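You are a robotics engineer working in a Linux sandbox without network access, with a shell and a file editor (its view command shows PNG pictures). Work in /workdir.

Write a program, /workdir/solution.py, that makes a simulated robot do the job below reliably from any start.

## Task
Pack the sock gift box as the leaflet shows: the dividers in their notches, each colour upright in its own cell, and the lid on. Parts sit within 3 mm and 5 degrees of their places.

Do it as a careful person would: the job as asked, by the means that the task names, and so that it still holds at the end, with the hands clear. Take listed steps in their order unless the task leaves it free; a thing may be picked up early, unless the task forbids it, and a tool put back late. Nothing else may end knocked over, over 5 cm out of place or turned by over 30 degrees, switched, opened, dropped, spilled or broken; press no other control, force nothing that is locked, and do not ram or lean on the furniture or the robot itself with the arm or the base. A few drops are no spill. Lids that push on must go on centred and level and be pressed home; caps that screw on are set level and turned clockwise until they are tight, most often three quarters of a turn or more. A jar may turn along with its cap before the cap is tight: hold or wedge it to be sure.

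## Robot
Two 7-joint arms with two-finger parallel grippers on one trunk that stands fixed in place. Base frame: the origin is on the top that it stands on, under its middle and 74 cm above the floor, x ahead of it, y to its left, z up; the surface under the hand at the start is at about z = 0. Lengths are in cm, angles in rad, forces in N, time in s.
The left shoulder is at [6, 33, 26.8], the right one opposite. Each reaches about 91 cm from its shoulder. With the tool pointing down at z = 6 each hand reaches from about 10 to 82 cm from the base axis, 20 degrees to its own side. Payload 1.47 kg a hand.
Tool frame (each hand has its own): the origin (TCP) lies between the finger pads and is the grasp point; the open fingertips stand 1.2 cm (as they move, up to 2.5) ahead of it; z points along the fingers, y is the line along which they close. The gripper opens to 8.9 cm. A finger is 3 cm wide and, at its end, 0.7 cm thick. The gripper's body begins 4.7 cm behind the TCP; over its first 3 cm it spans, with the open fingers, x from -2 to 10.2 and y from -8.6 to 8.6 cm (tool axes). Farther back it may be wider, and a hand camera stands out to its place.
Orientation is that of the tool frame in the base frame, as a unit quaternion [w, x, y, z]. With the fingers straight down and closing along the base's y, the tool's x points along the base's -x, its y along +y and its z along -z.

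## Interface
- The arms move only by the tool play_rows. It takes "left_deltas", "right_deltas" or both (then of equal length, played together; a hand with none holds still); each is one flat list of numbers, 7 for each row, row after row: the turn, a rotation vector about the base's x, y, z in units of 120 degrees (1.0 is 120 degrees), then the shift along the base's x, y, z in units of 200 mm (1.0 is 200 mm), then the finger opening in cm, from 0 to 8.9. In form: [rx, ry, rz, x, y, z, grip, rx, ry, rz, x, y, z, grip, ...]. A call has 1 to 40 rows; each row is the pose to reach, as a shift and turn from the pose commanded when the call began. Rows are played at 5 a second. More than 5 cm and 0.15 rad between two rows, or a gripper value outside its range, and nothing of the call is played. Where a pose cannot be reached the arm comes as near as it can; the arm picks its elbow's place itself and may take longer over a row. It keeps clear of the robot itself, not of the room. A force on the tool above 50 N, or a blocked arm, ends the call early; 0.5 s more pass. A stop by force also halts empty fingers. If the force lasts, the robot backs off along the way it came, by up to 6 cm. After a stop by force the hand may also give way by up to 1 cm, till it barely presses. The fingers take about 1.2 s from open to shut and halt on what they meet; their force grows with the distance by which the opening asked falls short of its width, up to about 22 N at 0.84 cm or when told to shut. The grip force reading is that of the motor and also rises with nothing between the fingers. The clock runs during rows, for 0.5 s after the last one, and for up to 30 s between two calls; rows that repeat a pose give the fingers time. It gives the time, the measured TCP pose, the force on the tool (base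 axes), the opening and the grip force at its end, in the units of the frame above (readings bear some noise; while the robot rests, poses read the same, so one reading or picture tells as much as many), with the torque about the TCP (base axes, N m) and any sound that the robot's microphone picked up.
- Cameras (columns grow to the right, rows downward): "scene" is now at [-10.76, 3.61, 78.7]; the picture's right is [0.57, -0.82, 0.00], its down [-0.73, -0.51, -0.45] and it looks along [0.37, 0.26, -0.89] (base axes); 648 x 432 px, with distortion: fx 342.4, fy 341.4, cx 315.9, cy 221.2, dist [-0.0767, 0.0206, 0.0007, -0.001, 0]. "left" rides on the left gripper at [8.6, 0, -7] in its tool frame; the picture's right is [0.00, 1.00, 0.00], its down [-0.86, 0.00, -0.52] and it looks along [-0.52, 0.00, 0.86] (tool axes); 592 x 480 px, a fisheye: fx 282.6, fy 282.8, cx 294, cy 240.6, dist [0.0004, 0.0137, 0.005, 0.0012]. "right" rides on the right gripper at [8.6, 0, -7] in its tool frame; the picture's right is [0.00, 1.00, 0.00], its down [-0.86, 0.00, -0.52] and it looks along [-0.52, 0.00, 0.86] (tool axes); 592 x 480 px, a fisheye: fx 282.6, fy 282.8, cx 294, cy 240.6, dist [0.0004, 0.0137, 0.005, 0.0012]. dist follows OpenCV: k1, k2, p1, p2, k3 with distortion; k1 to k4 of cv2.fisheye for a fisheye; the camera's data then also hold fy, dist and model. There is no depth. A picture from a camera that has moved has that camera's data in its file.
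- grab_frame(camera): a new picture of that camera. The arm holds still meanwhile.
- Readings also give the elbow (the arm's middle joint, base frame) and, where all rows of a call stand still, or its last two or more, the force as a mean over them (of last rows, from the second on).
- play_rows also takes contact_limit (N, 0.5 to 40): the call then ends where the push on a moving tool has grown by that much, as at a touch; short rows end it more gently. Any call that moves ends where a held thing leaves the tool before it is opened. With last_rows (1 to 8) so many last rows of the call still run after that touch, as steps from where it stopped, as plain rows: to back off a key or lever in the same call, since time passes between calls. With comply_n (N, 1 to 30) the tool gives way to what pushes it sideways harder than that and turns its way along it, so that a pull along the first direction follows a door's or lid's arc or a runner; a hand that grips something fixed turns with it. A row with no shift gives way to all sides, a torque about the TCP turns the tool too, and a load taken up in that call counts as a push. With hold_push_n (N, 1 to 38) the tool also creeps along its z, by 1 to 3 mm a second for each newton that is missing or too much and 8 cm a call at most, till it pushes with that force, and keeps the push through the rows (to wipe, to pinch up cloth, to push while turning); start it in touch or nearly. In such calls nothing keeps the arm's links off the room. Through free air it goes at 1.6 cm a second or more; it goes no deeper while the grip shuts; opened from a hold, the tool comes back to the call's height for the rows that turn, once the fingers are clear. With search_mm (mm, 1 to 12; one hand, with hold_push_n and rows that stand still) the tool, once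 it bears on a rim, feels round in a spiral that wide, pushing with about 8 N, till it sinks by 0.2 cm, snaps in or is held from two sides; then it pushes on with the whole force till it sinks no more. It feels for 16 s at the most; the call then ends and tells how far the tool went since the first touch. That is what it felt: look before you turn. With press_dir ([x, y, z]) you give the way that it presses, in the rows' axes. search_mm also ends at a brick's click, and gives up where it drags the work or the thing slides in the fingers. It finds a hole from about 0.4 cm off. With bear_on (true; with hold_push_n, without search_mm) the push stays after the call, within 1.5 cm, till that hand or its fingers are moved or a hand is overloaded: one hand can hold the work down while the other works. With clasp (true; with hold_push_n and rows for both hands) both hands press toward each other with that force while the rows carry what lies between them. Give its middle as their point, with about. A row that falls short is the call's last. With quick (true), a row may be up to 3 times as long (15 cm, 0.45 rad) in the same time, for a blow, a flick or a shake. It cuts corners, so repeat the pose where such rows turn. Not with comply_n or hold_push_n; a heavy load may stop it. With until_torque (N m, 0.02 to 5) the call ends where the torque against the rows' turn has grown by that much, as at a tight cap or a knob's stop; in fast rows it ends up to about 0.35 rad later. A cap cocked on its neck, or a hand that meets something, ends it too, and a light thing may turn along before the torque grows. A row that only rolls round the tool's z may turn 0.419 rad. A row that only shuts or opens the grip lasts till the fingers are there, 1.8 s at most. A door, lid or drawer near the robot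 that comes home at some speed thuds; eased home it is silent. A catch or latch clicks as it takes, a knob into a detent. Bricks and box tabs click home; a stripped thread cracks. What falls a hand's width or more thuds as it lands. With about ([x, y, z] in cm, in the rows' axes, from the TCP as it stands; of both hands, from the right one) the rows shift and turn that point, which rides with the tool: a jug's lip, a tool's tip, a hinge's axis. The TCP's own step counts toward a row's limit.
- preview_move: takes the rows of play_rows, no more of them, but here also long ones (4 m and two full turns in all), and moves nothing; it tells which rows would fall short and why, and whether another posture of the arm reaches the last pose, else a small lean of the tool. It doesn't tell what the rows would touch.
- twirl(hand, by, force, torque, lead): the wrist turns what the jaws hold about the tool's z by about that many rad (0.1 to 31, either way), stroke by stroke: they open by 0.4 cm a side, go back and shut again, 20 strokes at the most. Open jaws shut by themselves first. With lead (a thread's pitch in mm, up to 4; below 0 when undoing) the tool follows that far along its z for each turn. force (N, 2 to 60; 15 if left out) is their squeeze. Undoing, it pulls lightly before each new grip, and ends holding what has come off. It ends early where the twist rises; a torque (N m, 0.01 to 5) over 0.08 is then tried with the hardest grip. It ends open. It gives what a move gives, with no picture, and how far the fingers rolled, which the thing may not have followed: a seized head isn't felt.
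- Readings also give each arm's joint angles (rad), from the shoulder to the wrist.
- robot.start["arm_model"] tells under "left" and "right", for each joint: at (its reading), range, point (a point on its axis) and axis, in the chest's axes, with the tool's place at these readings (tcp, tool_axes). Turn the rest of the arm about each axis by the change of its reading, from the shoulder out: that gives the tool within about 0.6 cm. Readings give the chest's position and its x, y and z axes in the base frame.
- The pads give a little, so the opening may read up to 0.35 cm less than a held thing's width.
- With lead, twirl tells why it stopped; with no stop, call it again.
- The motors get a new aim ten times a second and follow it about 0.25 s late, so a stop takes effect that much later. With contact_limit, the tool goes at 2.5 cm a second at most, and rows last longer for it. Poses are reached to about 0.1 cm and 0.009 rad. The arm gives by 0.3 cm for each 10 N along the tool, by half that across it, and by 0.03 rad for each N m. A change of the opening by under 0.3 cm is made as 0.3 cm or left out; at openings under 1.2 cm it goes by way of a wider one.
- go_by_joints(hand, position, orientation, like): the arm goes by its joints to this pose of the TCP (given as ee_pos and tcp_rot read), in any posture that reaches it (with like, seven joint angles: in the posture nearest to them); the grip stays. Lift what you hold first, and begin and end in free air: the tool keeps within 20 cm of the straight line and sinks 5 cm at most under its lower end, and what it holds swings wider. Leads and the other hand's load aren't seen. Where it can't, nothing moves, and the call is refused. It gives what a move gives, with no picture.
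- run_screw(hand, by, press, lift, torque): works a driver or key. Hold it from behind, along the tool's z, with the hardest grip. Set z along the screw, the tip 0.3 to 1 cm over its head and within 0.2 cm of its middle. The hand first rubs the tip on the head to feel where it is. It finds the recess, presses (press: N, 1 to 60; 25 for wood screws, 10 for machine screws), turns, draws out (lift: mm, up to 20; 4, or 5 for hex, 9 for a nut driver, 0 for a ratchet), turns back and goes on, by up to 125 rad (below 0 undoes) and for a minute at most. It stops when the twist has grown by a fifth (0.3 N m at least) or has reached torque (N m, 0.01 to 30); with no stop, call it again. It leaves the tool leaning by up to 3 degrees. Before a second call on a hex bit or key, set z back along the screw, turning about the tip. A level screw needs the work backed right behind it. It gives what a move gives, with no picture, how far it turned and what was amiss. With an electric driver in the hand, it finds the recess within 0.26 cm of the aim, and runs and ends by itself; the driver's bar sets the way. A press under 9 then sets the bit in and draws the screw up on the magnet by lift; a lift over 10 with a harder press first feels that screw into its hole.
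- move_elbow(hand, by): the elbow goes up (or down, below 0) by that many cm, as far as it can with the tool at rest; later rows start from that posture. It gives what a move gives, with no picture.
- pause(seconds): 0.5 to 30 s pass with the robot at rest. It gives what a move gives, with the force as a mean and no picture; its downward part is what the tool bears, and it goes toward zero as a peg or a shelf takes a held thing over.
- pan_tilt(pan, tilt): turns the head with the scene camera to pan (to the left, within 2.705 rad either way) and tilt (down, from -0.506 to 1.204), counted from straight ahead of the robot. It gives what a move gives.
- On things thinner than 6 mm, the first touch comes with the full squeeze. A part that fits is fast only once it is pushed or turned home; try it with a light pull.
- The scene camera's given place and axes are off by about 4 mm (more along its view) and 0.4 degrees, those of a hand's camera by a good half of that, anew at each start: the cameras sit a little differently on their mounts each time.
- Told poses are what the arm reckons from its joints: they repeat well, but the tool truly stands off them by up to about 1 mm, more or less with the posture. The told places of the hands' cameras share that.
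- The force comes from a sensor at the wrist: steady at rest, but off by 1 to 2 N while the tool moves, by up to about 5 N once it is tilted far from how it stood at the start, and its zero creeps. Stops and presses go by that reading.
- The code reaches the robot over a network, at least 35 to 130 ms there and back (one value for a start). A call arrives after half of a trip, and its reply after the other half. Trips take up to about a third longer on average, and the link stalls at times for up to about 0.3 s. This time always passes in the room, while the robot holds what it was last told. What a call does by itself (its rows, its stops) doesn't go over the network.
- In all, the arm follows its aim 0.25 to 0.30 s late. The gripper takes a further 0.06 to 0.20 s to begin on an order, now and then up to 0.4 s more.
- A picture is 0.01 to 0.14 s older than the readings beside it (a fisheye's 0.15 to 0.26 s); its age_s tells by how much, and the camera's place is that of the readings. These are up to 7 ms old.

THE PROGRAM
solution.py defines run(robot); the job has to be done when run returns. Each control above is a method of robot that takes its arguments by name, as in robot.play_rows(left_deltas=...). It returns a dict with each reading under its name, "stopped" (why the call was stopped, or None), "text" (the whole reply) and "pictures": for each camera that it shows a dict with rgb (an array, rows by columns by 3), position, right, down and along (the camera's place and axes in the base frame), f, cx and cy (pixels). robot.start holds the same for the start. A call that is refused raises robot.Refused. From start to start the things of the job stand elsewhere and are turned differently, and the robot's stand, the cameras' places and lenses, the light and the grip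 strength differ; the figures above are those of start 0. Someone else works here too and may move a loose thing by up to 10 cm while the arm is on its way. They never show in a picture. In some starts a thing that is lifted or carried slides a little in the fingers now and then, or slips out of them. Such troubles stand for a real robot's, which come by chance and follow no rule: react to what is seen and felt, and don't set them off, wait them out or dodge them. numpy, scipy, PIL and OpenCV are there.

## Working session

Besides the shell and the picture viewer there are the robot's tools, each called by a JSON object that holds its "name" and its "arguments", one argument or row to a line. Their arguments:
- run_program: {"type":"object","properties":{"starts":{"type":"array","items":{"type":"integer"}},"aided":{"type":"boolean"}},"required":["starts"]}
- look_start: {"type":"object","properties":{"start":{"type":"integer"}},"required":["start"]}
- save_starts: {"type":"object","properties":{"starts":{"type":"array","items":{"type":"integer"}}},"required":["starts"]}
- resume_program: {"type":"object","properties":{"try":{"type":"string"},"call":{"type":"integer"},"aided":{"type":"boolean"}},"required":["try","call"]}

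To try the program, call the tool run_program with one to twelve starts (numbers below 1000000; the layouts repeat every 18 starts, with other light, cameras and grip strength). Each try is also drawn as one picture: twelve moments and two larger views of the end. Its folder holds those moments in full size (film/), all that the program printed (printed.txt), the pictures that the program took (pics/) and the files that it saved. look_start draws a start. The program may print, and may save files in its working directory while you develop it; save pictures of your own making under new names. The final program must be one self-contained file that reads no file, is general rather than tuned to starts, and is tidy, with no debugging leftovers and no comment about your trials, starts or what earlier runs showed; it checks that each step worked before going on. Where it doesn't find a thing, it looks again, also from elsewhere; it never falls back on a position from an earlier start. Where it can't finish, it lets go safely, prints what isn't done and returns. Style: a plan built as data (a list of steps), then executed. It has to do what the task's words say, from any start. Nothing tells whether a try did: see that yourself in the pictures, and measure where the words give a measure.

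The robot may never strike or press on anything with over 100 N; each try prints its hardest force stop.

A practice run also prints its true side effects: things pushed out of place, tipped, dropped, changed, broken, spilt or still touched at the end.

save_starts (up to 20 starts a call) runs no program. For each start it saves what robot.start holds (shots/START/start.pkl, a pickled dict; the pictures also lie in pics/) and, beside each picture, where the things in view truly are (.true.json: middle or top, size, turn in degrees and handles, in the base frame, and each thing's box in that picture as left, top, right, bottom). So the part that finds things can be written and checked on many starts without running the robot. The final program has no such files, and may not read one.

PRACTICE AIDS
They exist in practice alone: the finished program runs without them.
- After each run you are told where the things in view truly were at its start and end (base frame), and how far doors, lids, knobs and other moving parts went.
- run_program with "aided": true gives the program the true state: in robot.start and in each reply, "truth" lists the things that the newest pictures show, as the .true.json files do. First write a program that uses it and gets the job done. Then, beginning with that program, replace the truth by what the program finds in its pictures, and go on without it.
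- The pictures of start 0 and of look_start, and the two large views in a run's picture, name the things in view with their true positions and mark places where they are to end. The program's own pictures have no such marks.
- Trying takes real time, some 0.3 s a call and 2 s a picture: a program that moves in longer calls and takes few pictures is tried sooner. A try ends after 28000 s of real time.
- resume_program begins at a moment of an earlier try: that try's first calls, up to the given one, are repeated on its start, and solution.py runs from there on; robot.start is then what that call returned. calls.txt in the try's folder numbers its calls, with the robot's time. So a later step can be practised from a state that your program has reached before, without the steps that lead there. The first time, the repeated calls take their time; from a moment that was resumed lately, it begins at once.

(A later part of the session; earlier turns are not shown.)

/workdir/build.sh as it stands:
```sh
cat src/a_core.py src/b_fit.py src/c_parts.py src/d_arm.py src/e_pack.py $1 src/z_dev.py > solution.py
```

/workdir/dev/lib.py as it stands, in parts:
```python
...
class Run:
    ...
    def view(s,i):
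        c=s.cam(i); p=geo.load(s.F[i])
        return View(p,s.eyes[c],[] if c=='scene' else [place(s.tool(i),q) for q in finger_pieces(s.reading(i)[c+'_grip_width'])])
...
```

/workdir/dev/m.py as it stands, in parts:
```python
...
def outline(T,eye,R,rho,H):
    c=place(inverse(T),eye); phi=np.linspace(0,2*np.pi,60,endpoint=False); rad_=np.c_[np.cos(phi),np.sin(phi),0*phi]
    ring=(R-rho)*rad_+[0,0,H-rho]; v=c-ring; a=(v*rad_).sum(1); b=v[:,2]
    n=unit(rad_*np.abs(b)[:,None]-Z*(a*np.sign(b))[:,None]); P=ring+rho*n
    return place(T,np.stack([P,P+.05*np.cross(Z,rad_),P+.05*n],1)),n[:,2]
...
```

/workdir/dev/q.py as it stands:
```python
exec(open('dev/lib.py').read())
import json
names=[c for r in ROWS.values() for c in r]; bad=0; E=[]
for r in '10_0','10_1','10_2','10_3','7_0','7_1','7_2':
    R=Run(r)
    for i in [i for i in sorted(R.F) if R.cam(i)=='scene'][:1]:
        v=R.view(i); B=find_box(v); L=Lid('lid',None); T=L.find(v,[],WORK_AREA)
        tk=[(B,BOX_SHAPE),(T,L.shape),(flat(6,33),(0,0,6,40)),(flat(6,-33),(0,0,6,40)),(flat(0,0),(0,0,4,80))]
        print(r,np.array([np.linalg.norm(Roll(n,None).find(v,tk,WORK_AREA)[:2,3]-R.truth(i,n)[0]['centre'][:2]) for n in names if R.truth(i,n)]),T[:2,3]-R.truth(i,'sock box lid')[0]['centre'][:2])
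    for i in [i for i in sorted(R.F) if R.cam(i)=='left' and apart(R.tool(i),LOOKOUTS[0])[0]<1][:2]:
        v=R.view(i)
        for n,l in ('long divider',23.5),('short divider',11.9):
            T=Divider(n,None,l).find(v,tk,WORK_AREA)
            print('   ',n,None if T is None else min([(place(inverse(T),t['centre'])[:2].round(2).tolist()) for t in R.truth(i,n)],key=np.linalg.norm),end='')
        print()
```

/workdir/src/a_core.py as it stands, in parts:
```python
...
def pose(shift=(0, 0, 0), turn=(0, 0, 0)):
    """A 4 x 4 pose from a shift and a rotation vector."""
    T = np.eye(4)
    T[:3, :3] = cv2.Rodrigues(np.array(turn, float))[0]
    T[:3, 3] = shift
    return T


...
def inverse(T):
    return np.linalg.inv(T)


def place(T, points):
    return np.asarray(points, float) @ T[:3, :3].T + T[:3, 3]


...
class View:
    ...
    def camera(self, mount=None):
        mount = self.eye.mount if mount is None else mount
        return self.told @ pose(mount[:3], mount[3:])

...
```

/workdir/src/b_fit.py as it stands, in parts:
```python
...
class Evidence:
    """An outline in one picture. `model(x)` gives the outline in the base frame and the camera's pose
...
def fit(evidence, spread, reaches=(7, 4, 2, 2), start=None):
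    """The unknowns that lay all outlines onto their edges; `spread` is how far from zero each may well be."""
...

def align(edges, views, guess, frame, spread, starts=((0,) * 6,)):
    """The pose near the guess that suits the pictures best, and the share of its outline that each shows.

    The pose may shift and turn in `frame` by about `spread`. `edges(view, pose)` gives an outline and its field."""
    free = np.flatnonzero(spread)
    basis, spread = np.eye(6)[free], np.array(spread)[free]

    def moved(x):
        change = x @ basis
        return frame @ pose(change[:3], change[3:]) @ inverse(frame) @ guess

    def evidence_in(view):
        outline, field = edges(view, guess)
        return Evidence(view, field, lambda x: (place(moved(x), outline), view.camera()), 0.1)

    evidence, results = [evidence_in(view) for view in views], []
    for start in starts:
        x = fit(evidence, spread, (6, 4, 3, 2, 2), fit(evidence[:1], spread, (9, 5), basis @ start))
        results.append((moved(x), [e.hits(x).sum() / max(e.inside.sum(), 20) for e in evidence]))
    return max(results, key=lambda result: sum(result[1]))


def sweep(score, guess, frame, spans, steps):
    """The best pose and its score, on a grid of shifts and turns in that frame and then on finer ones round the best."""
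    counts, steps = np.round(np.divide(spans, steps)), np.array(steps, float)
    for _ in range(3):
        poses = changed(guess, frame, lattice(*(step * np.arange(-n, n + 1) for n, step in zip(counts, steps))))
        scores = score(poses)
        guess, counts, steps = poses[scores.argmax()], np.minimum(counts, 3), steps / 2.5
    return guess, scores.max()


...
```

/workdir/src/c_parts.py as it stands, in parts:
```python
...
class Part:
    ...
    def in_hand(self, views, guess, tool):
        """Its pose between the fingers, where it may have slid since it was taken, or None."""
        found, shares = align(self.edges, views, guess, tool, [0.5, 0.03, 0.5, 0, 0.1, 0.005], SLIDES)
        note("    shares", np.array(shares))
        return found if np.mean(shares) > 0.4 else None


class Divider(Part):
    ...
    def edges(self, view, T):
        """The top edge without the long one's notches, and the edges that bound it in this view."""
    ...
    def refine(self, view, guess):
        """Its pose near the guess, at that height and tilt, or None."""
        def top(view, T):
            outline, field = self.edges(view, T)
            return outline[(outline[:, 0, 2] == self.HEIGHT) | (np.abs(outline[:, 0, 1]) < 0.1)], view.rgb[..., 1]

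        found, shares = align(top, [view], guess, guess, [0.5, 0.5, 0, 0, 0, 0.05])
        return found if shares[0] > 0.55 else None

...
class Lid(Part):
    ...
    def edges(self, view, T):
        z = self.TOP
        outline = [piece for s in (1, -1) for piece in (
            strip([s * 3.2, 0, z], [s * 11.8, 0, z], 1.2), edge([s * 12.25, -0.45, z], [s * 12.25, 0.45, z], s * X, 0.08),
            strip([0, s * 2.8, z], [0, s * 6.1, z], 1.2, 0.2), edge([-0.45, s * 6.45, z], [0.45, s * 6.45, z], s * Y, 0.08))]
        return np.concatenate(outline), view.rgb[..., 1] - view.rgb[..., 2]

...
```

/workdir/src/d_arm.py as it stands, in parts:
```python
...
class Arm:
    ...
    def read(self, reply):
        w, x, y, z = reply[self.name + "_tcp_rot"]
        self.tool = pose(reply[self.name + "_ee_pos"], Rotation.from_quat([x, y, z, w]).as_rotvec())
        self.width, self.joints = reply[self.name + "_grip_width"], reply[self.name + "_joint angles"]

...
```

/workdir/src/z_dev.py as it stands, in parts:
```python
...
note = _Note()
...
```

```bash
cd /workdir && python - <<'E'
s=open('src/b_fit.py').read()
a=s.index('def align('); b=s.index('def sweep(')
s=s[:a]+'''def align(edges, views, guess, frame, spread, starts=((0,) * 6,)):
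    """The pose near the guess that suits the pictures best, and how well they bear it out, from 0 to 1.

    The pose may shift and turn in `frame` by about `spread`. `edges(view, pose)` gives an outline and its field."""
    free = np.flatnonzero(spread)
    basis, spread = np.eye(6)[free], np.array(spread)[free]

    def moved(x):
        change = x @ basis
        return frame @ pose(change[:3], change[3:]) @ inverse(frame) @ guess

    def evidence_in(view, outline, field):
        return Evidence(view, field, lambda x: (place(moved(x), outline), view.camera()), 0.1)

    shown = [edges(view, guess) for view in views]
    evidence = [evidence_in(view, *both) for view, both in zip(views, shown)]
    across = np.concatenate([np.abs(outline[:, 1, 0] - outline[:, 0, 0]) < 0.01 for outline, _ in shown])
    results = []
    for start in starts:
        x = fit(evidence, spread, (6, 4, 3, 2, 2), fit(evidence[:1], spread, (9, 5), basis @ start))
        hits, inside = np.concatenate([e.hits(x) for e in evidence]), np.concatenate([e.inside for e in evidence])
        lengthwise, crosswise = (hits[m].sum() / max(inside[m].sum(), least) for m, least in ((~across, 20), (across, 8)))
        results.append((lengthwise + crosswise / 2, moved(x), min(lengthwise, 2.2 * crosswise)))
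    return max(results, key=lambda result: result[0])[1:]


'''+s[b:]
open('src/b_fit.py','w').write(s)
s=open('src/c_parts.py').read()
s=s.replace("found, shares = align","found, support = align").replace("np.mean(shares) > 0.4","support > 0.4").replace("shares[0] >","support >").replace('note("    shares", np.array(shares))','note("    support %.2f" % support)')
open('src/c_parts.py','w').write(s)
s=open('src/e_pack.py').read()
s=s.replace("found, shares = align","found, support = align").replace('note("    shares", np.array(shares))','note("    support %.2f" % support)')
open('src/e_pack.py','w').write(s)
E
sh build.sh; python dev/q.py | cut -c1-120
```

```text
10_0 [0.403 0.5   0.4   0.447 0.112 0.255 0.25  0.461] [0.72  0.139]
    long divider [0.02, 0.02]    short divider [0.11, 0.04]
    long divider None    short divider [0.19, 0.01]
10_1 [0.64  0.391 0.453 0.158 0.269 0.65  0.158 0.515] [-0.048 -0.047]
    long divider [-0.1, -0.04]    short divider [-0.23, 0.01]
    long divider None    short divider [-0.19, -0.0]
10_2 [0.89  0.559 0.854 0.212 0.65  0.8   0.206 0.532] [-0.075 -0.179]
    long divider None    short divider [-0.01, 0.08]
    long divider None    short divider [0.16, 0.07]
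10_3 [1.097 0.992 1.208 0.986 1.297 1.304 1.    1.097] [-0.459 -0.507]
    long divider [-0.07, 0.13]    short divider [-0.09, 0.09]
    long divider None    short divider [-0.08, 0.06]
7_0 [0.403 0.5   0.4   0.447 0.112 0.255 0.25  0.461] [0.722 0.136]
    long divider [-0.02, 0.01]    short divider [0.07, 0.03]
    long divider None    short divider [-0.01, 0.01]
7_1 [0.64  0.391 0.453 0.158 0.269 0.65  0.158 0.515] [-0.043 -0.038]
    long divider [-0.08, -0.04]    short divider [-0.22, 0.01]
    long divider None    short divider [-0.21, -0.02]
7_2 [0.89  0.559 0.854 0.212 0.65  0.8   0.206 0.532] [-0.024 -0.178]
    long divider None    short divider [-0.02, 0.06]
```

{"name": "run_program", "arguments": {
  "starts": [0,1,3,4],
  "aided": true
}}

```text
start 0: the program ran to its end; ended at 800 s after 425 calls; force stops 0; side effects: none; picture: runs/012_start0/film.png
truly, at the start (base frame, cm): sock box middle [24.7, 30.0, 2.2], turned -92.0 degrees; long divider middle [22.4, 62.0, 3.1], turned -57.0 degrees; short divider middle [13.9, 56.4, 3.1], turned -57.0 degrees; short divider middle [16.7, 58.3, 3.1], turned -57.0 degrees; short divider middle [19.6, 60.1, 3.1], turned -57.0 degrees; red sock roll middle [33.8, -7.6, 3.1], turned -63.0 degrees; orange sock roll middle [18.1, -6.3, 3.1], turned -25.0 degrees; yellow sock roll middle [38.0, 1.1, 3.1], turned 19.0 degrees; green sock roll middle [11.6, 21.7, 3.1], turned 77.0 degrees; white sock roll middle [26.2, 11.9, 3.1], turned 93.0 degrees; blue sock roll middle [39.0, 12.3, 3.1], turned 144.0 degrees; pink sock roll middle [16.8, 4.1, 3.1], turned 166.0 degrees; purple sock roll middle [25.2, 3.9, 3.1], turned -109.0 degrees; sock box lid middle [40.7, 31.1, 3.2], turned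 -89.0 degrees; leaflet middle [61.7, 34.1, 13.3], turned -87.0 degrees; taped stock carton middle [58.0, -21.0, 6.5], turned -88.0 degrees
truly, at the end (base frame, cm): sock box middle [25.1, 30.0, 2.2], turned -92.0 degrees; long divider middle [25.1, 30.0, 2.3], turned -92.0 degrees; short divider middle [25.1, 30.1, 2.3], turned 178.0 degrees; short divider middle [25.3, 35.9, 2.3], turned 178.0 degrees; short divider middle [24.9, 24.3, 2.3], turned 178.0 degrees; red sock roll middle [28.3, 38.6, 3.5], turned -35.0 degrees; orange sock roll middle [28.1, 32.9, 3.5], turned 93.0 degrees; yellow sock roll middle [28.0, 26.9, 3.5], turned -55.0 degrees; green sock roll middle [27.6, 21.2, 3.5], turned 90.0 degrees; white sock roll middle [26.2, 11.9, 3.1], turned 93.0 degrees; blue sock roll middle [22.3, 33.1, 3.5], turned -22.0 degrees; pink sock roll middle [22.0, 27.3, 3.5], turned 167.0 degrees; purple sock roll middle [21.9, 21.4, 3.5], turned -96.0 degrees; sock box lid middle [25.0, 30.0, 6.2], turned -92.0 degrees; slotted block middle [18.0, 59.1, 1.2], turned -57.0 degrees; taped stock carton middle [58.0, -21.0, 6.5], turned -88.0 degrees
cpu 59

start 1: the program ran to its end; ended at 723 s after 378 calls; force stops 0; side effects: none; picture: runs/012_start1/film.png
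truly, at the start (base frame, cm): sock box middle [26.8, 31.5, 2.2], turned -91.0 degrees; long divider middle [27.1, 57.1, 3.1], turned -115.0 degrees; short divider middle [17.9, 61.4, 3.1], turned -115.0 degrees; short divider middle [21.0, 60.0, 3.1], turned -115.0 degrees; short divider middle [24.1, 58.6, 3.1], turned -115.0 degrees; red sock roll middle [33.0, -8.9, 3.1], turned -94.0 degrees; orange sock roll middle [20.0, -5.8, 3.1], turned -44.0 degrees; yellow sock roll middle [38.2, -0.3, 3.1], turned -9.0 degrees; green sock roll middle [18.9, 12.7, 3.1], turned 27.0 degrees; white sock roll middle [30.0, 11.9, 3.1], turned 106.0 degrees; blue sock roll middle [46.9, 13.5, 3.1], turned 145.0 degrees; pink sock roll middle [10.8, 3.6, 3.1], turned -171.0 degrees; purple sock roll middle [28.7, 3.5, 3.1], turned -104.0 degrees; sock box lid middle [43.3, 34.2, 3.2], turned -97.0 degrees; taped stock carton middle [58.0, -21.0, 6.5], turned -88.0 degrees; slotted block middle [22.5, 59.3, 1.2], turned -115.0 degrees
truly, at the end (base frame, cm): sock box middle [26.7, 31.5, 2.2], turned -91.0 degrees; long divider middle [26.7, 31.5, 2.3], turned -91.0 degrees; short divider middle [26.9, 37.3, 2.3], turned 179.0 degrees; short divider middle [26.7, 31.4, 2.3], turned 178.0 degrees; short divider middle [26.6, 25.7, 2.3], turned 179.0 degrees; red sock roll middle [29.9, 40.2, 3.5], turned -21.0 degrees; orange sock roll middle [29.7, 34.4, 3.5], turned 47.0 degrees; yellow sock roll middle [29.5, 28.5, 3.5], turned -86.0 degrees; green sock roll middle [29.4, 22.7, 3.5], turned 56.0 degrees; white sock roll middle [24.1, 40.2, 3.5], turned 164.0 degrees; blue sock roll middle [23.9, 34.4, 3.5], turned -171.0 degrees; pink sock roll middle [23.8, 28.6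, 3.5], turned -157.0 degrees; purple sock roll middle [23.7, 22.8, 3.5], turned -90.0 degrees; sock box lid middle [26.7, 31.5, 6.2], turned -91.0 degrees; slotted block middle [22.5, 59.3, 1.2], turned -115.0 degrees; taped stock carton middle [58.0, -21.0, 6.5], turned -88.0 degrees
cpu 48

start 3: the program ran to its end; ended at 798 s after 421 calls; force stops 0; side effects: none; picture: runs/012_start3/film.png
truly, at the start (base frame, cm): sock box middle [23.2, 15.5, 2.2], turned -95.0 degrees; long divider middle [35.5, 44.6, 3.1], turned -92.0 degrees; short divider middle [25.3, 44.9, 3.1], turned -92.0 degrees; short divider middle [28.7, 44.8, 3.1], turned -92.0 degrees; short divider middle [32.1, 44.7, 3.1], turned -92.0 degrees; red sock roll middle [37.0, -20.8, 3.1], turned -75.0 degrees; orange sock roll middle [9.0, -8.1, 3.1], turned -51.0 degrees; yellow sock roll middle [40.1, -12.5, 3.1], turned 22.0 degrees; green sock roll middle [21.1, -2.5, 3.1], turned 43.0 degrees; white sock roll middle [29.9, -1.4, 3.1], turned 96.0 degrees; blue sock roll middle [42.1, -1.3, 3.1], turned 170.0 degrees; pink sock roll middle [21.3, -12.9, 3.1], turned 169.0 degrees; purple sock roll middle [30.0, -12.8, 3.1], turned -115.0 degrees; sock box lid middle [40.4, 17.7, 3.2], turned -91.0 degrees; leaflet middle [60.6, 12.4, 13.3], turned -90.0 degrees; slotted block middle [30.4, 44.7, 1.2], turned -92.0 degrees
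truly, at the end (base frame, cm): sock box middle [23.6, 17.8, 2.2], turned -96.0 degrees; long divider middle [23.6, 17.7, 2.3], turned -96.0 degrees; short divider middle [24.2, 23.5, 2.3], turned 174.0 degrees; short divider middle [23.6, 17.8, 2.3], turned 174.0 degrees; short divider middle [23.0, 12.0, 2.3], turned 174.0 degrees; red sock roll middle [27.4, 26.1, 3.5], turned -97.0 degrees; orange sock roll middle [27.0, 20.3, 3.5], turned 32.0 degrees; yellow sock roll middle [26.2, 14.6, 3.5], turned -44.0 degrees; green sock roll middle [25.8, 8.7, 3.5], turned 37.0 degrees; white sock roll middle [21.7, 26.7, 3.5], turned 120.0 degrees; blue sock roll middle [21.0, 20.9, 3.5], turned 149.0 degrees; pink sock roll middle [20.4, 15.2, 3.5], turned -168.0 degrees; purple sock roll middle [19.9, 9.4, 3.5], turned -77.0 degrees; sock box lid middle [23.6, 17.8, 6.2], turned -96.0 degrees; taped stock carton middle [58.0, -36.0, 6.5], turned -88.0 degrees; slotted block middle [30.5, 44.7, 1.2], turned -92.0 degrees
cpu 50

start 4: the program ran to its end; ended at 1112 s after 717 calls; force stops 0; side effects: none; picture: runs/012_start4/film.png
truly, at the start (base frame, cm): sock box middle [25.5, 20.0, 2.2], turned -90.0 degrees; long divider middle [23.4, 45.3, 3.1], turned -72.0 degrees; short divider middle [13.7, 42.2, 3.1], turned -72.0 degrees; short divider middle [17.0, 43.2, 3.1], turned -72.0 degrees; short divider middle [20.2, 44.3, 3.1], turned -72.0 degrees; red sock roll middle [30.4, -15.7, 3.1], turned -75.0 degrees; orange sock roll middle [21.1, -14.2, 3.1], turned -61.0 degrees; yellow sock roll middle [45.9, -3.4, 3.1], turned -8.0 degrees; green sock roll middle [11.8, 1.7, 3.1], turned 17.0 degrees; white sock roll middle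 [26.4, 2.1, 3.1], turned 125.0 degrees; blue sock roll middle [44.6, 8.3, 3.1], turned 142.0 degrees; pink sock roll middle [21.7, -5.9, 3.1], turned -171.0 degrees; purple sock roll middle [35.1, -8.0, 3.1], turned -115.0 degrees; sock box lid middle [42.2, 27.2, 3.2], turned -97.0 degrees; leaflet middle [62.6, 16.7, 13.3], turned -90.0 degrees; slotted block middle [18.6, 43.7, 1.2], turned -72.0 degrees
truly, at the end (base frame, cm): sock box middle [25.1, 20.3, 2.2], turned -89.0 degrees; long divider middle [31.4, 14.7, 4.9], turned -179.0 degrees; short divider middle [13.7, 42.2, 3.1], turned -72.0 degrees; short divider middle [16.9, 43.2, 3.1], turned -72.0 degrees; short divider middle [25.1, 20.4, 2.3], turned -179.0 degrees; red sock roll middle [27.8, 28.9, 3.5], turned -43.0 degrees; orange sock roll middle [27.9, 23.3, 3.5], turned -44.0 degrees; yellow sock roll middle [28.1, 17.5, 3.5], turned -67.0 degrees; green sock roll middle [28.2, 11.6, 3.5], turned -42.0 degrees; white sock roll middle [22.1, 28.9, 3.5], turned 81.0 degrees; blue sock roll middle [22.1, 23.1, 3.5], turned 99.0 degrees; pink sock roll middle [22.3, 17.2, 3.5], turned -149.0 degrees; purple sock roll middle [22.1, 11.8, 3.5], turned -55.0 degrees; sock box lid middle [24.5, 20.2, 7.1], turned -89.0 degrees; slotted block middle [18.5, 43.7, 1.2], turned -72.0 degrees; taped stock carton middle [58.0, -31.0, 6.5], turned -88.0 degrees
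cpu 78
```

```bash
cd /workdir; cat > dev/n.sh <<'E'
# notable lines of a run's notes
for d in runs/$1*; do echo "== $d"; grep -E "SLI|STOP|TROUBLE|MOVED|FAILED|none|None|lies|at grip|relay" $d/notes.txt | cut -c1-${2:-150}; done
E
sh dev/n.sh 012_start[013]; head -60 runs/012_start4/notes.txt | cut -c1-170; sh dev/n.sh 012_start4 | tail -22
```

```text
== runs/012_start0
64   SLID [ 0.22 -0.   -0.12] -3.5 err [-0.08  0.03 -0.03] tilt 4 vs 3.5
67   SLID [ 0.23 -0.01 -0.12] -3.6 err [-0.06 -0.02  0.03] tilt 0 vs 0.2
74 TROUBLE the right arm was stopped on its way
91   STOPPED 2.55 (0, 0) 4
92   STOPPED 2.54 (0, 0) 7
96   STOPPED 2.53 (0.12, 0) 4
97   STOPPED 2.31 (0.12, 0) 7
99   SLID [ 0.06 -0.01  0.07] 1.8 err [-0.11 -0.03 -0.05] tilt 2 vs 2.2
236 TROUBLE the white is not where it was
242 TROUBLE the white is not where it was
248 TROUBLE the white is not where it was
254 TROUBLE the white is not where it was
260 TROUBLE the white is not where it was
260 FAILED white
276 blue left cost 0.4 relay
328   SLID [-0.03  0.    0.37] 1.1 err [-0.03  0.06  0.01] tilt 1 vs 1.3
330   STOPPED 0.68 (0, 0) 4
331   STOPPED 0.68 (0, 0) 7
332   SLID [-0.03  0.    1.08] 0.3 err [-0.17  0.03 -0.03] tilt 0 vs 0.5
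348   SLID [-0.3   0.    0.35] -3.2 err [-0.43 -0.26 -0.35] tilt 0 vs 3.2
350   SLID [-0.32 -0.    0.35] -3.4 err [-0.05  0.11 -0.02] tilt 0 vs 0.3
352   STOPPED 2.94 (0, 0) 4
== runs/012_start1
86   STOPPED 2.51 (0, 0) 4
107   STOPPED 2.57 (0, 0) 4
125   STOPPED 2.51 (0, 0) 4
126   STOPPED 1.11 (0, 0) 7
128   SLID [-0.13 -0.04 -0.41] 5.6 err [ 0.05 -0.01  0.04] tilt 8 vs 6.1
130   STOPPED 1.18 (0.12, 0) 4
131   STOPPED 1.02 (0.12, 0) 7
133   IN HAND: none
135   STOPPED 0.91 (-0.12, 0) 4
136   STOPPED 0.83 (-0.12, 0) 7
138   SLID [-0.69 -0.02 -0.32] 14.1 err [ 0.27 -0.02 -0.  ] tilt 14 vs 13.4
152 TROUBLE the short divider slipped from the fingers
152 SLIP short divider left [29.72 37.14  9.56] from [26.79 37.25  0.41]
159   lies [([26.9, 37.3, 2.3], 179.0, 0), ([26.7, 31.4, 2.3], 178.0, 0), ([26.6, 25.7, 2.3], 179.0, 0)]
168 TROUBLE the short divider was not found
169 TROUBLE the right arm was stopped on its way
169 FAILED short divider
185 red right cost 0.4 relay
234   SLID [-0.25  0.    0.69] 1.2 err [-0.14 -0.07 -0.04] tilt 1 vs 1.2
236   SLID [-0.25  0.    0.66] 1.4 err [-0.15 -0.1  -0.  ] tilt 0 vs 0.2
== runs/012_start3
244 TROUBLE the box is not in sight
251 TROUBLE the green is not where it was
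261 TROUBLE the green was not found
272 TROUBLE the green was not found
283 TROUBLE the green was not found
283 FAILED green
359   STOPPED 0.91 (0, 0) 4
360   STOPPED 0.83 (0, 0) 7
361 TROUBLE the box is not in sight
368 TROUBLE the purple is not where it was
378 TROUBLE the purple was not found
389 TROUBLE the purple was not found
400 TROUBLE the purple was not found
400 FAILED purple
15 calibrated right [ 1.11  1.55 -0.01 -0.66  0.94  2.07 -0.01  0.04  0.02] [284, 312, 288, 286]
27 calibrated left [-1.52 -0.62 -0.01  0.6  -1.06  2.17  0.    0.03  0.02] [294, 312, 279, 288]
34 long divider left cost 0.1 
39   at grip None
39 TROUBLE the long divider is not between the fingers
42 long divider left cost 0.1 
47   at grip None
47 TROUBLE the long divider is not between the fingers
50 long divider left cost 0.1 
55   at grip None
55 TROUBLE the long divider is not between the fingers
58 long divider left cost 0.1 
63   at grip None
63 TROUBLE the long divider is not between the fingers
66 long divider left cost 0.1 
71   at grip None
71 TROUBLE the long divider is not between the fingers
73 FAILED long divider
77 short divider left cost 0.1 
87     support 0.80
87   in hand [ 0.05 -0.03  0.03] 0.2 err [  8.53 -29.08   3.78] tilt 0 vs 0.2
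89   STOPPED 2.56 (0, 0) 4
90   STOPPED 2.54 (0, 0) 7
92     support 0.77
92   in hand [ 0.02 -0.03  0.05] 0.5 err [  8.63 -29.03   1.73] tilt 0 vs 0.3
94   STOPPED 2.51 (0.12, 0) 4
95   STOPPED 2.49 (0.12, 0) 7
97     support 0.76
97   in hand [ 0.04 -0.06  0.04] 0.4 err [  5.22 -29.99   1.67] tilt 0 vs 0.5
99   STOPPED 2.53 (-0.12, 0) 4
100   STOPPED 2.51 (-0.12, 0) 7
102     support 0.77
102   in hand [ 0.01 -0.05  0.04] 0.2 err [  5.45 -30.     1.69] tilt 0 vs 0.5
104   STOPPED 2.54 (0.25, 0) 4
105   STOPPED 2.52 (0.25, 0) 7
107     support 0.75
107   in hand [ 0.03 -0.04  0.03] 0.2 err [  5.1  -30.03   1.71] tilt 0 vs 0.4
109   STOPPED 2.54 (-0.25, 0) 4
110   STOPPED 2.53 (-0.25, 0) 7
112     support 0.75
112   in hand [ 0.05 -0.01  0.02] 0.2 err [  5.6  -30.05   1.72] tilt 0 vs 0.4
114   STOPPED 2.53 (0, 0.1) 4
115   STOPPED 2.53 (0, 0.1) 7
117     support 0.76
117   in hand [ 0.06 -0.04  0.03] 0.3 err [  5.38 -30.13   1.71] tilt 0 vs 0.4
119   STOPPED 2.52 (0, -0.1) 4
120   STOPPED 2.51 (0, -0.1) 7
122     support 0.79
122   in hand [ 0.02 -0.05  0.05] 0.6 err [  5.34 -30.02   1.7 ] tilt 0 vs 0.4
126     support 0.68
126   check (([0.05, 0.02, 1.71]), 'err [  8.48 -29.06   0.9 ] tilt 0 vs 7.3')
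127 short divider left cost 0.0 
137     support 0.80
137   in hand [ 0.05 -0.04 -0.  ] -0.6 err [  8.64 -29.11   3.74] tilt 0 vs 0.8
139   STOPPED 2.54 (0, 0) 4
140   STOPPED 2.52 (0, 0) 7
142     support 0.78
142   in hand [ 0.02 -0.05  0.02] -0.5 err [  8.63 -29.11   1.69] tilt 0 vs 0.3
144   STOPPED 2.51 (0.12, 0) 4
145   STOPPED 2.50 (0.12, 0) 7
639 TROUBLE the fingers met something on the way to the purple
641 FAILED purple
657   STOPPED 2.94 (0, 0) 4
658   STOPPED 2.85 (0, 0) 7
659   SLID [ 0.34 -0.05  0.03] -7.9 err [-0.08 -0.01 -0.03] tilt 9 vs 8.3
661   STOPPED 3.36 (0.2, 0) 4
662   STOPPED 3.36 (0.2, 0) 7
663   SLID [ 0.37 -0.08  0.14] -10.0 err [ 0.02 -0.04 -0.14] tilt 3 vs 3.2
665   STOPPED 3.44 (-0.2, 0) 4
666   STOPPED 3.19 (-0.2, 0) 7
667   SLID [ 0.46 -0.07  0.27] -13.1 err [-0.03 -0.04 -0.11] tilt 4 vs 4.3
669   STOPPED 3.33 (0, 0.2) 4
670   STOPPED 3.29 (0, 0.2) 7
671   SLID [ 0.5  -0.08  0.23] -13.7 err [-0.03  0.02 -0.08] tilt 3 vs 2.3
673   STOPPED 1.62 (0, -0.2) 4
674   STOPPED 1.57 (0, -0.2) 7
675   SLID [ 0.48 -0.1   0.26] -13.7 err [ 0.04  0.   -0.17] tilt 1 vs 1.1
681 TROUBLE the lid is not where it was
692 TROUBLE the lid was not found
703 TROUBLE the lid was not found
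714 TROUBLE the lid was not found
714 FAILED lid
```

```bash
cd /workdir && wc -l src/*.py && cat src/a_core.py src/b_fit.py
```

```text
  224 src/a_core.py
  151 src/b_fit.py
  234 src/c_parts.py
  127 src/d_arm.py
  319 src/e_pack.py
   56 src/z_dev.py
 1111 total
import itertools

import cv2
import numpy as np
from scipy.spatial.transform import Rotation

# ---------------------------------------------------------------- geometry

X, Y, Z = np.eye(3)


def unit(v):
    return v / np.maximum(np.linalg.norm(v, axis=-1, keepdims=True), 1e-9)


def wrap(angle, period=2 * np.pi):
    return (angle + period / 2) % period - period / 2


def pose(shift=(0, 0, 0), turn=(0, 0, 0)):
    """A 4 x 4 pose from a shift and a rotation vector."""
    T = np.eye(4)
    T[:3, :3] = cv2.Rodrigues(np.array(turn, float))[0]
    T[:3, 3] = shift
    return T


def flat(x, y, z=0.0, yaw=0.0):
    return pose((x, y, z), (0, 0, yaw))


def inverse(T):
    return np.linalg.inv(T)


def place(T, points):
    return np.asarray(points, float) @ T[:3, :3].T + T[:3, 3]


def place_all(poses, points):
    """The points as each of many poses places them."""
    return points @ poses[:, :3, :3].transpose(0, 2, 1) + poses[:, None, :3, 3]


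def changed(T, frame, changes):
    """T shifted and turned in that frame by each row of `changes`."""
    steps = np.tile(np.eye(4), (len(changes), 1, 1))
    steps[:, :3, 3], steps[:, :3, :3] = changes[:, :3], Rotation.from_rotvec(changes[:, 3:]).as_matrix()
    return frame @ steps @ inverse(frame) @ T


def turn_of(T):
    return Rotation.from_matrix(T[:3, :3]).as_rotvec()


def yaw_of(T):
    return np.arctan2(T[1, 0], T[0, 0])


def tilt_of(T):
    """The angle between T's z axis and straight up."""
    return np.arccos(np.clip(T[2, 2], -1, 1))


def raised(T, by):
    return pose((0, 0, by)) @ T


def apart(A, B):
    """Distance (cm) and angle (rad) between two poses."""
    return np.linalg.norm(A[:3, 3] - B[:3, 3]), np.linalg.norm(turn_of(A @ inverse(B)))


def between(A, B, share):
    change = inverse(A) @ B
    return A @ pose(share * change[:3, 3], share * turn_of(change))


def tool_down(x, y, z, heading=0.0, lean=0.0):
    """Fingers down; the hand camera looks along the heading, and the fingers lean that way."""
    return flat(x, y, z, heading) @ pose(turn=(0, np.pi - lean, 0))


def level_grid(height, centre, half, step):
    """Points of a level plane; rows run along x, columns along y."""
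    xs, ys = (c + step * np.arange(-round(h / step), round(h / step) + 1) for c, h in zip(centre, half))
    return np.stack(np.meshgrid(xs, ys, [height], indexing="ij"), -1)[:, :, 0]


def heading_of(tool):
    return np.arctan2(-tool[0, 1], tool[1, 1])


# ------------------------------------------------------------ the hand (cm, tool frame)

WIDE = 8.9      # the widest opening
WRIST = 25.0    # how far the wrist lies behind the grasp point
CLEAR = 15.0    # at this height of the grasp point, the fingers and what they hold pass over all parts


def lattice(*axes):
    return np.array(list(itertools.product(*axes)), float)


def fingertip(opening):
    return 2.5 - 1.3 * (max(opening, 0) / WIDE) ** 2.5


def finger_pieces(opening):
    """Points on the convex pieces of both fingers: tip, shank and link."""
    tip, inner, across = fingertip(opening), opening / 2, (-1.5, 0, 1.5)
    pieces = [lattice(across, (inner, inner + 0.7), (tip, tip - 0.9, tip - 1.7)),
              lattice(across, (inner, inner + 1.15), (tip - 1.7, tip - 3.3, tip - 5)),
              np.vstack([lattice(across, (inner + 0.3, inner + 1.9), [tip - 4.5]),
                         lattice(across, (inner + 0.3, max(5.5, inner + 4)), [-4.7])])]
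    return [piece * [1, side, 1] for piece in pieces for side in (1, -1)]


HAND_BODY = np.vstack([lattice((-2, 2), (-8.6, -4, 0, 4, 8.6), (-4.7, -7.7)), lattice((6, 10.2), (-2.5, 2.5), (-4.7, -9)),
                       lattice((-4, 4), (-4, 4), (-10, -17, -WRIST))])


# ------------------------------------------------------------------ pictures


class Eye:
    """What is learnt about one camera: how it sits on its mount and how it shows the table."""

    def __init__(self):
        self.mount = np.zeros(6)
        self.table = None


class View:
    """One picture. Its colours are taken relative to the table's, which cancels light and colour cast."""

    def __init__(self, picture, eye, fingers=()):
        self.lens, self.eye, self.on_hand = picture, eye, picture["model"] == "fisheye"
        self.told = np.eye(4)
        axes = np.array([picture["right"], picture["down"], picture["along"]], float).T
        self.told[:3, :3] = Rotation.from_matrix(axes).as_matrix()
        self.told[:3, 3] = picture["position"]
        raw = cv2.GaussianBlur(picture["rgb"].astype(np.float32), (0, 0), 0.6) + 1
        self.shows = self._unhidden(raw.shape[:2], fingers)
        self.rgb = raw / self._table_colour(raw)
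        self.tone = self._tone(self.rgb)
        bright = np.log(self.rgb.sum(-1))
        self.relief = (bright - cv2.GaussianBlur(bright, (0, 0), 3)) * self.shows

    def _unhidden(self, shape, fingers):
        """1 where the picture shows the room, 0 where it shows the camera's own hand or the rim of its lens."""
        shows = np.ones(shape, np.float32)
        for piece in fingers:
            cv2.fillConvexPoly(shows, cv2.convexHull(np.int32(self.project(piece).round())), 0)
        if self.on_hand:
            rows, columns = np.indices(shape)
            shows[np.hypot(columns - self.lens["cx"], rows - self.lens["cy"]) > 1.08 * self.lens["f"]] = 0
            shows[rows > self.lens["cy"] + 0.6 * self.lens["f"]] = 0
        return cv2.erode(shows, np.ones((7, 7)), borderValue=0)

    @staticmethod
    def _tone(rgb):
        """Log ratios red : green and green : blue, and log brightness."""
        r, g, b = np.moveaxis(np.log(rgb), -1, 0)
        return np.stack([r - g, g - b, (r + g + b) / 3], -1)

    def _table_colour(self, raw):
        eye = self.eye
        seen = self.from_above(raw, 0, (28, 20), (26, 46), 0.5).reshape(-1, 3)
        seen = seen[seen.min(1) > 8]
        hue = self._tone(seen)[:, :2]
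        if eye.table is None:
            bins = np.arange(0.0, 0.7, 0.02)
            count = cv2.GaussianBlur(np.histogram2d(*hue.T, bins=[bins + 0.1, bins])[0], (0, 0), 1)
            i, j = np.unravel_index(count.argmax(), count.shape)
            eye.table = np.median(seen[np.abs(hue - [bins[i] + 0.11, bins[j] + 0.01]).max(1) < 0.05], 0)
        bare = seen[np.abs(hue - self._tone(eye.table)[:2]).max(1) < 0.06]
        gain = np.median(bare.sum(1)) / eye.table.sum() if len(bare) > 200 else 1.0
        return (eye.table * gain).astype(np.float32)

    def camera(self, mount=None):
        mount = self.eye.mount if mount is None else mount
        return self.told @ pose(mount[:3], mount[3:])

    def position(self):
        return self.camera()[:3, 3]

    def project(self, points, camera=None):
        camera = self.camera() if camera is None else camera
        x, y, z = np.moveaxis((points - camera[:3, 3]) @ camera[:3, :3], -1, 0)
        lens = self.lens
        k = lens["dist"]
        if lens["model"] == "fisheye":
            r = np.maximum(np.hypot(x, y), 1e-9)
            t = np.minimum(np.arctan2(r, z), 1.5)
            s = t * (1 + t ** 2 * (k[0] + t ** 2 * (k[1] + t ** 2 * (k[2] + t ** 2 * k[3])))) / r
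            u, v = x * s, y * s
        else:
            a, b = x / np.maximum(z, 1e-3), y / np.maximum(z, 1e-3)
            r2 = np.minimum(a * a + b * b, 3.0)
            s = 1 + r2 * (k[0] + r2 * (k[1] + r2 * k[4]))
            u = a * s + 2 * k[2] * a * b + k[3] * (r2 + 2 * a * a)
            v = b * s + k[2] * (r2 + 2 * b * b) + 2 * k[3] * a * b
        return np.stack([lens["f"] * u + lens["cx"], lens["fy"] * v + lens["cy"]], -1)

    @staticmethod
    def sample(image, pixels):
        grid = np.clip(pixels, -9, 2000).astype(np.float32)
        grid = grid.reshape(-1, pixels.shape[-2], 2)
        out = cv2.remap(image, grid, None, cv2.INTER_LINEAR)
        return out.reshape(pixels.shape[:-1] + image.shape[2:])

    def at(self, image, points):
        """The image's values where these points of the room show."""
        return self.sample(image, self.project(points))

    def from_above(self, image, height, centre, half, step):
        """The image laid onto the level plane at that height."""
        return self.at(image, level_grid(height, centre, half, step))

    def like(self, colour):
        """How well each pixel matches a colour, from 0 to 1."""
        mean, spread = TONES[colour]
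        return self.shows * np.exp(-(((self.tone - np.float32(mean)) / np.float32(spread)) ** 2).sum(-1) ** 2 / 4)


# -------------------------------------------------- fitting outlines to pictures
# An outline is an array (n, 3, 3): points on edges, each with a neighbour along
# its edge and a neighbour just outside the face that the edge bounds.


def edge(a, b, outward, step=0.35):
    a, b = np.array(a, float), np.array(b, float)
    n = max(2, int(np.linalg.norm(b - a) / step))
    points = a + (np.arange(n)[:, None] + 0.5) / n * (b - a)
    return np.stack([points, points + 0.05 * unit(b - a), points + 0.05 * np.array(outward, float)], 1)


def strip(a, b, width, step=0.35):
    """Both long edges of a level strip."""
    a, b = np.array(a, float), np.array(b, float)
    side = np.cross(Z, unit(b - a))
    return np.concatenate([edge(a + s * width / 2 * side, b + s * width / 2 * side, s * side, step) for s in (1, -1)])


class Evidence:
    """An outline in one picture. `model(x)` gives the outline in the base frame and the camera's pose
    for the unknowns x. The grey `field` falls across the edges, by `contrast` at least."""

    def __init__(self, view, field, model, contrast=0.12):
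        self.view, self.field, self.model, self.contrast = view, field, model, contrast

    def seek(self, x, reach):
        """Looks for each edge within `reach` pixels of where x puts it."""
        at, along, out = np.moveaxis(self.view.project(*self.model(x)), 1, 0)
        along = unit(along - at)
        normal = along[:, ::-1] * [1, -1]
        self.normal = normal * np.where(((out - at) * normal).sum(1) < 0, -1, 1)[:, None]
        steps = np.arange(-reach - 1.5, reach + 1.6, 0.5)
        line = at[:, None] + steps[:, None] * self.normal[:, None]
        values = sum(self.view.sample(self.field, line + s * along[:, None]) for s in (-1, 0, 1)) / 3
        fall, steps = values[:, :-4] - values[:, 4:], steps[2:-2]
        peak = (fall[:, 1:-1] >= fall[:, :-2]) & (fall[:, 1:-1] > fall[:, 2:])
        strength = peak * np.minimum(fall[:, 1:-1], 4 * self.contrast)
        best = (strength / (1 + (steps[1:-1] / reach) ** 2)).argmax(1) + 1
        before, top, after = (fall[np.arange(len(at)), best + d] for d in (-1, 0, 1))
        offset = steps[best] + 0.25 * np.clip((after - before) / np.maximum(2 * top - before - after, 1e-6), -1, 1)
        self.inside = self.view.sample(self.view.shows, at) > 0.5
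        self.found = self.inside & (strength[np.arange(len(at)), best - 1] > self.contrast)
        self.marks = at + offset[:, None] * self.normal

    def misses(self, x):
        outline, camera = self.model(x)
        return ((self.view.project(outline[:, 0], camera) - self.marks) * self.normal).sum(1)

    def hits(self, x):
        return self.found & (np.abs(self.misses(x)) < 1.0)


def fit(evidence, spread, reaches=(7, 4, 2, 2), start=None):
    """The unknowns that lay all outlines onto their edges; `spread` is how far from zero each may well be."""
    spread = np.array(spread, float)
    x = np.zeros(len(spread)) if start is None else np.array(start, float)
    for reach in reaches:
        for e in evidence:
            e.seek(x, reach)
        found = np.concatenate([e.found for e in evidence])
        misses = lambda x: np.concatenate([e.misses(x) for e in evidence])[found]
        r = misses(x)
        slope = np.stack([(misses(x + d) - r) / 1e-4 for d in 1e-4 * np.eye(len(x))], 1)
        step = np.zeros(len(x))
        for scale in reach * np.array([0.6, 0.4, 0.3, 0.25, 0.25]):
            weighted = slope.T / (1 + ((r + slope @ step) / scale) ** 2) ** 2
            step = -np.linalg.solve(weighted @ slope + np.diag(spread ** -2), weighted @ r + x / spread ** 2)
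        x = x + step
    return x


def align(edges, views, guess, frame, spread, starts=((0,) * 6,)):
    """The pose near the guess that suits the pictures best, and how well they bear it out, from 0 to 1.

    The pose may shift and turn in `frame` by about `spread`. `edges(view, pose)` gives an outline and its field."""
    free = np.flatnonzero(spread)
    basis, spread = np.eye(6)[free], np.array(spread)[free]

    def moved(x):
        change = x @ basis
        return frame @ pose(change[:3], change[3:]) @ inverse(frame) @ guess

    def evidence_in(view, outline, field):
        return Evidence(view, field, lambda x: (place(moved(x), outline), view.camera()), 0.1)

    shown = [edges(view, guess) for view in views]
    evidence = [evidence_in(view, *both) for view, both in zip(views, shown)]
    across = np.concatenate([np.abs(outline[:, 1, 0] - outline[:, 0, 0]) < 0.01 for outline, _ in shown])
    results = []
    for start in starts:
        x = fit(evidence, spread, (6, 4, 3, 2, 2), fit(evidence[:1], spread, (9, 5), basis @ start))
        hits, inside = np.concatenate([e.hits(x) for e in evidence]), np.concatenate([e.inside for e in evidence])
        lengthwise, crosswise = (hits[m].sum() / max(inside[m].sum(), least) for m, least in ((~across, 20), (across, 8)))
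        results.append((lengthwise + crosswise / 2, moved(x), min(lengthwise, 2.2 * crosswise)))
    return max(results, key=lambda result: result[0])[1:]


def sweep(score, guess, frame, spans, steps):
    """The best pose and its score, on a grid of shifts and turns in that frame and then on finer ones round the best."""
    counts, steps = np.round(np.divide(spans, steps)), np.array(steps, float)
    for _ in range(3):
        poses = changed(guess, frame, lattice(*(step * np.arange(-n, n + 1) for n, step in zip(counts, steps))))
        scores = score(poses)
        guess, counts, steps = poses[scores.argmax()], np.minimum(counts, 3), steps / 2.5
    return guess, scores.max()


def search(layers, pattern, size, step, yaws):
    """Best match of a pattern in images laid out by View.from_above: (score, dx, dy, yaw).

    `pattern(u, v)` gives, for each image, its weights at points of its own frame within `size` of its middle."""
    axis = step * np.arange(-round(size / step), round(size / step) + 1)
    gx, gy = np.meshgrid(axis, axis, indexing="ij")
    best = (-np.inf, 0, 0, 0)
    for yaw in yaws:
        c, s = np.cos(yaw), np.sin(yaw)
        score = sum(cv2.filter2D(np.float32(layer), -1, np.float32(kernel), borderType=cv2.BORDER_CONSTANT)
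                    for layer, kernel in zip(layers, pattern(c * gx + s * gy, c * gy - s * gx)))
        i, j = np.unravel_index(score.argmax(), score.shape)
        if score[i, j] > best[0]:
            best = (float(score[i, j]), (i - score.shape[0] // 2) * step, (j - score.shape[1] // 2) * step, yaw)
    return best


def share(mask):
    """Weights that take the mean over a mask."""
    return mask / max(mask.sum(), 1e-6)


def off_rectangle(u, v, half_u, half_v):
    """Distance outside a rectangle, negative inside."""
    du, dv = np.abs(u) - half_u, np.abs(v) - half_v
    return np.hypot(np.maximum(du, 0), np.maximum(dv, 0)) + np.minimum(np.maximum(du, dv), 0)


def likeness(samples, reference):
    """Correlation of each set of samples (points by channels) with the reference."""
    a, b = (s - s.mean(-2, keepdims=True) for s in (samples, reference))
    return (a * b).sum((-1, -2)) / np.sqrt((a * a).sum((-1, -2)) * (b * b).sum((-1, -2)) + 1e-6)


def thin_lines(view, field, height, area, step):
    """Where the field stands out in lines up to about 6 mm wide, seen from above."""
    fine = view.from_above(field, height, *area, step / 3)
    lines = cv2.morphologyEx(fine, cv2.MORPH_TOPHAT, cv2.getStructuringElement(cv2.MORPH_ELLIPSE, (9, 9)))
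    lines = cv2.dilate(np.clip(lines / 0.45, 0, 1), np.ones((3, 3)))
    shape = level_grid(height, *area, step).shape
    return cv2.resize(lines, (shape[1], shape[0]), interpolation=cv2.INTER_AREA)
```

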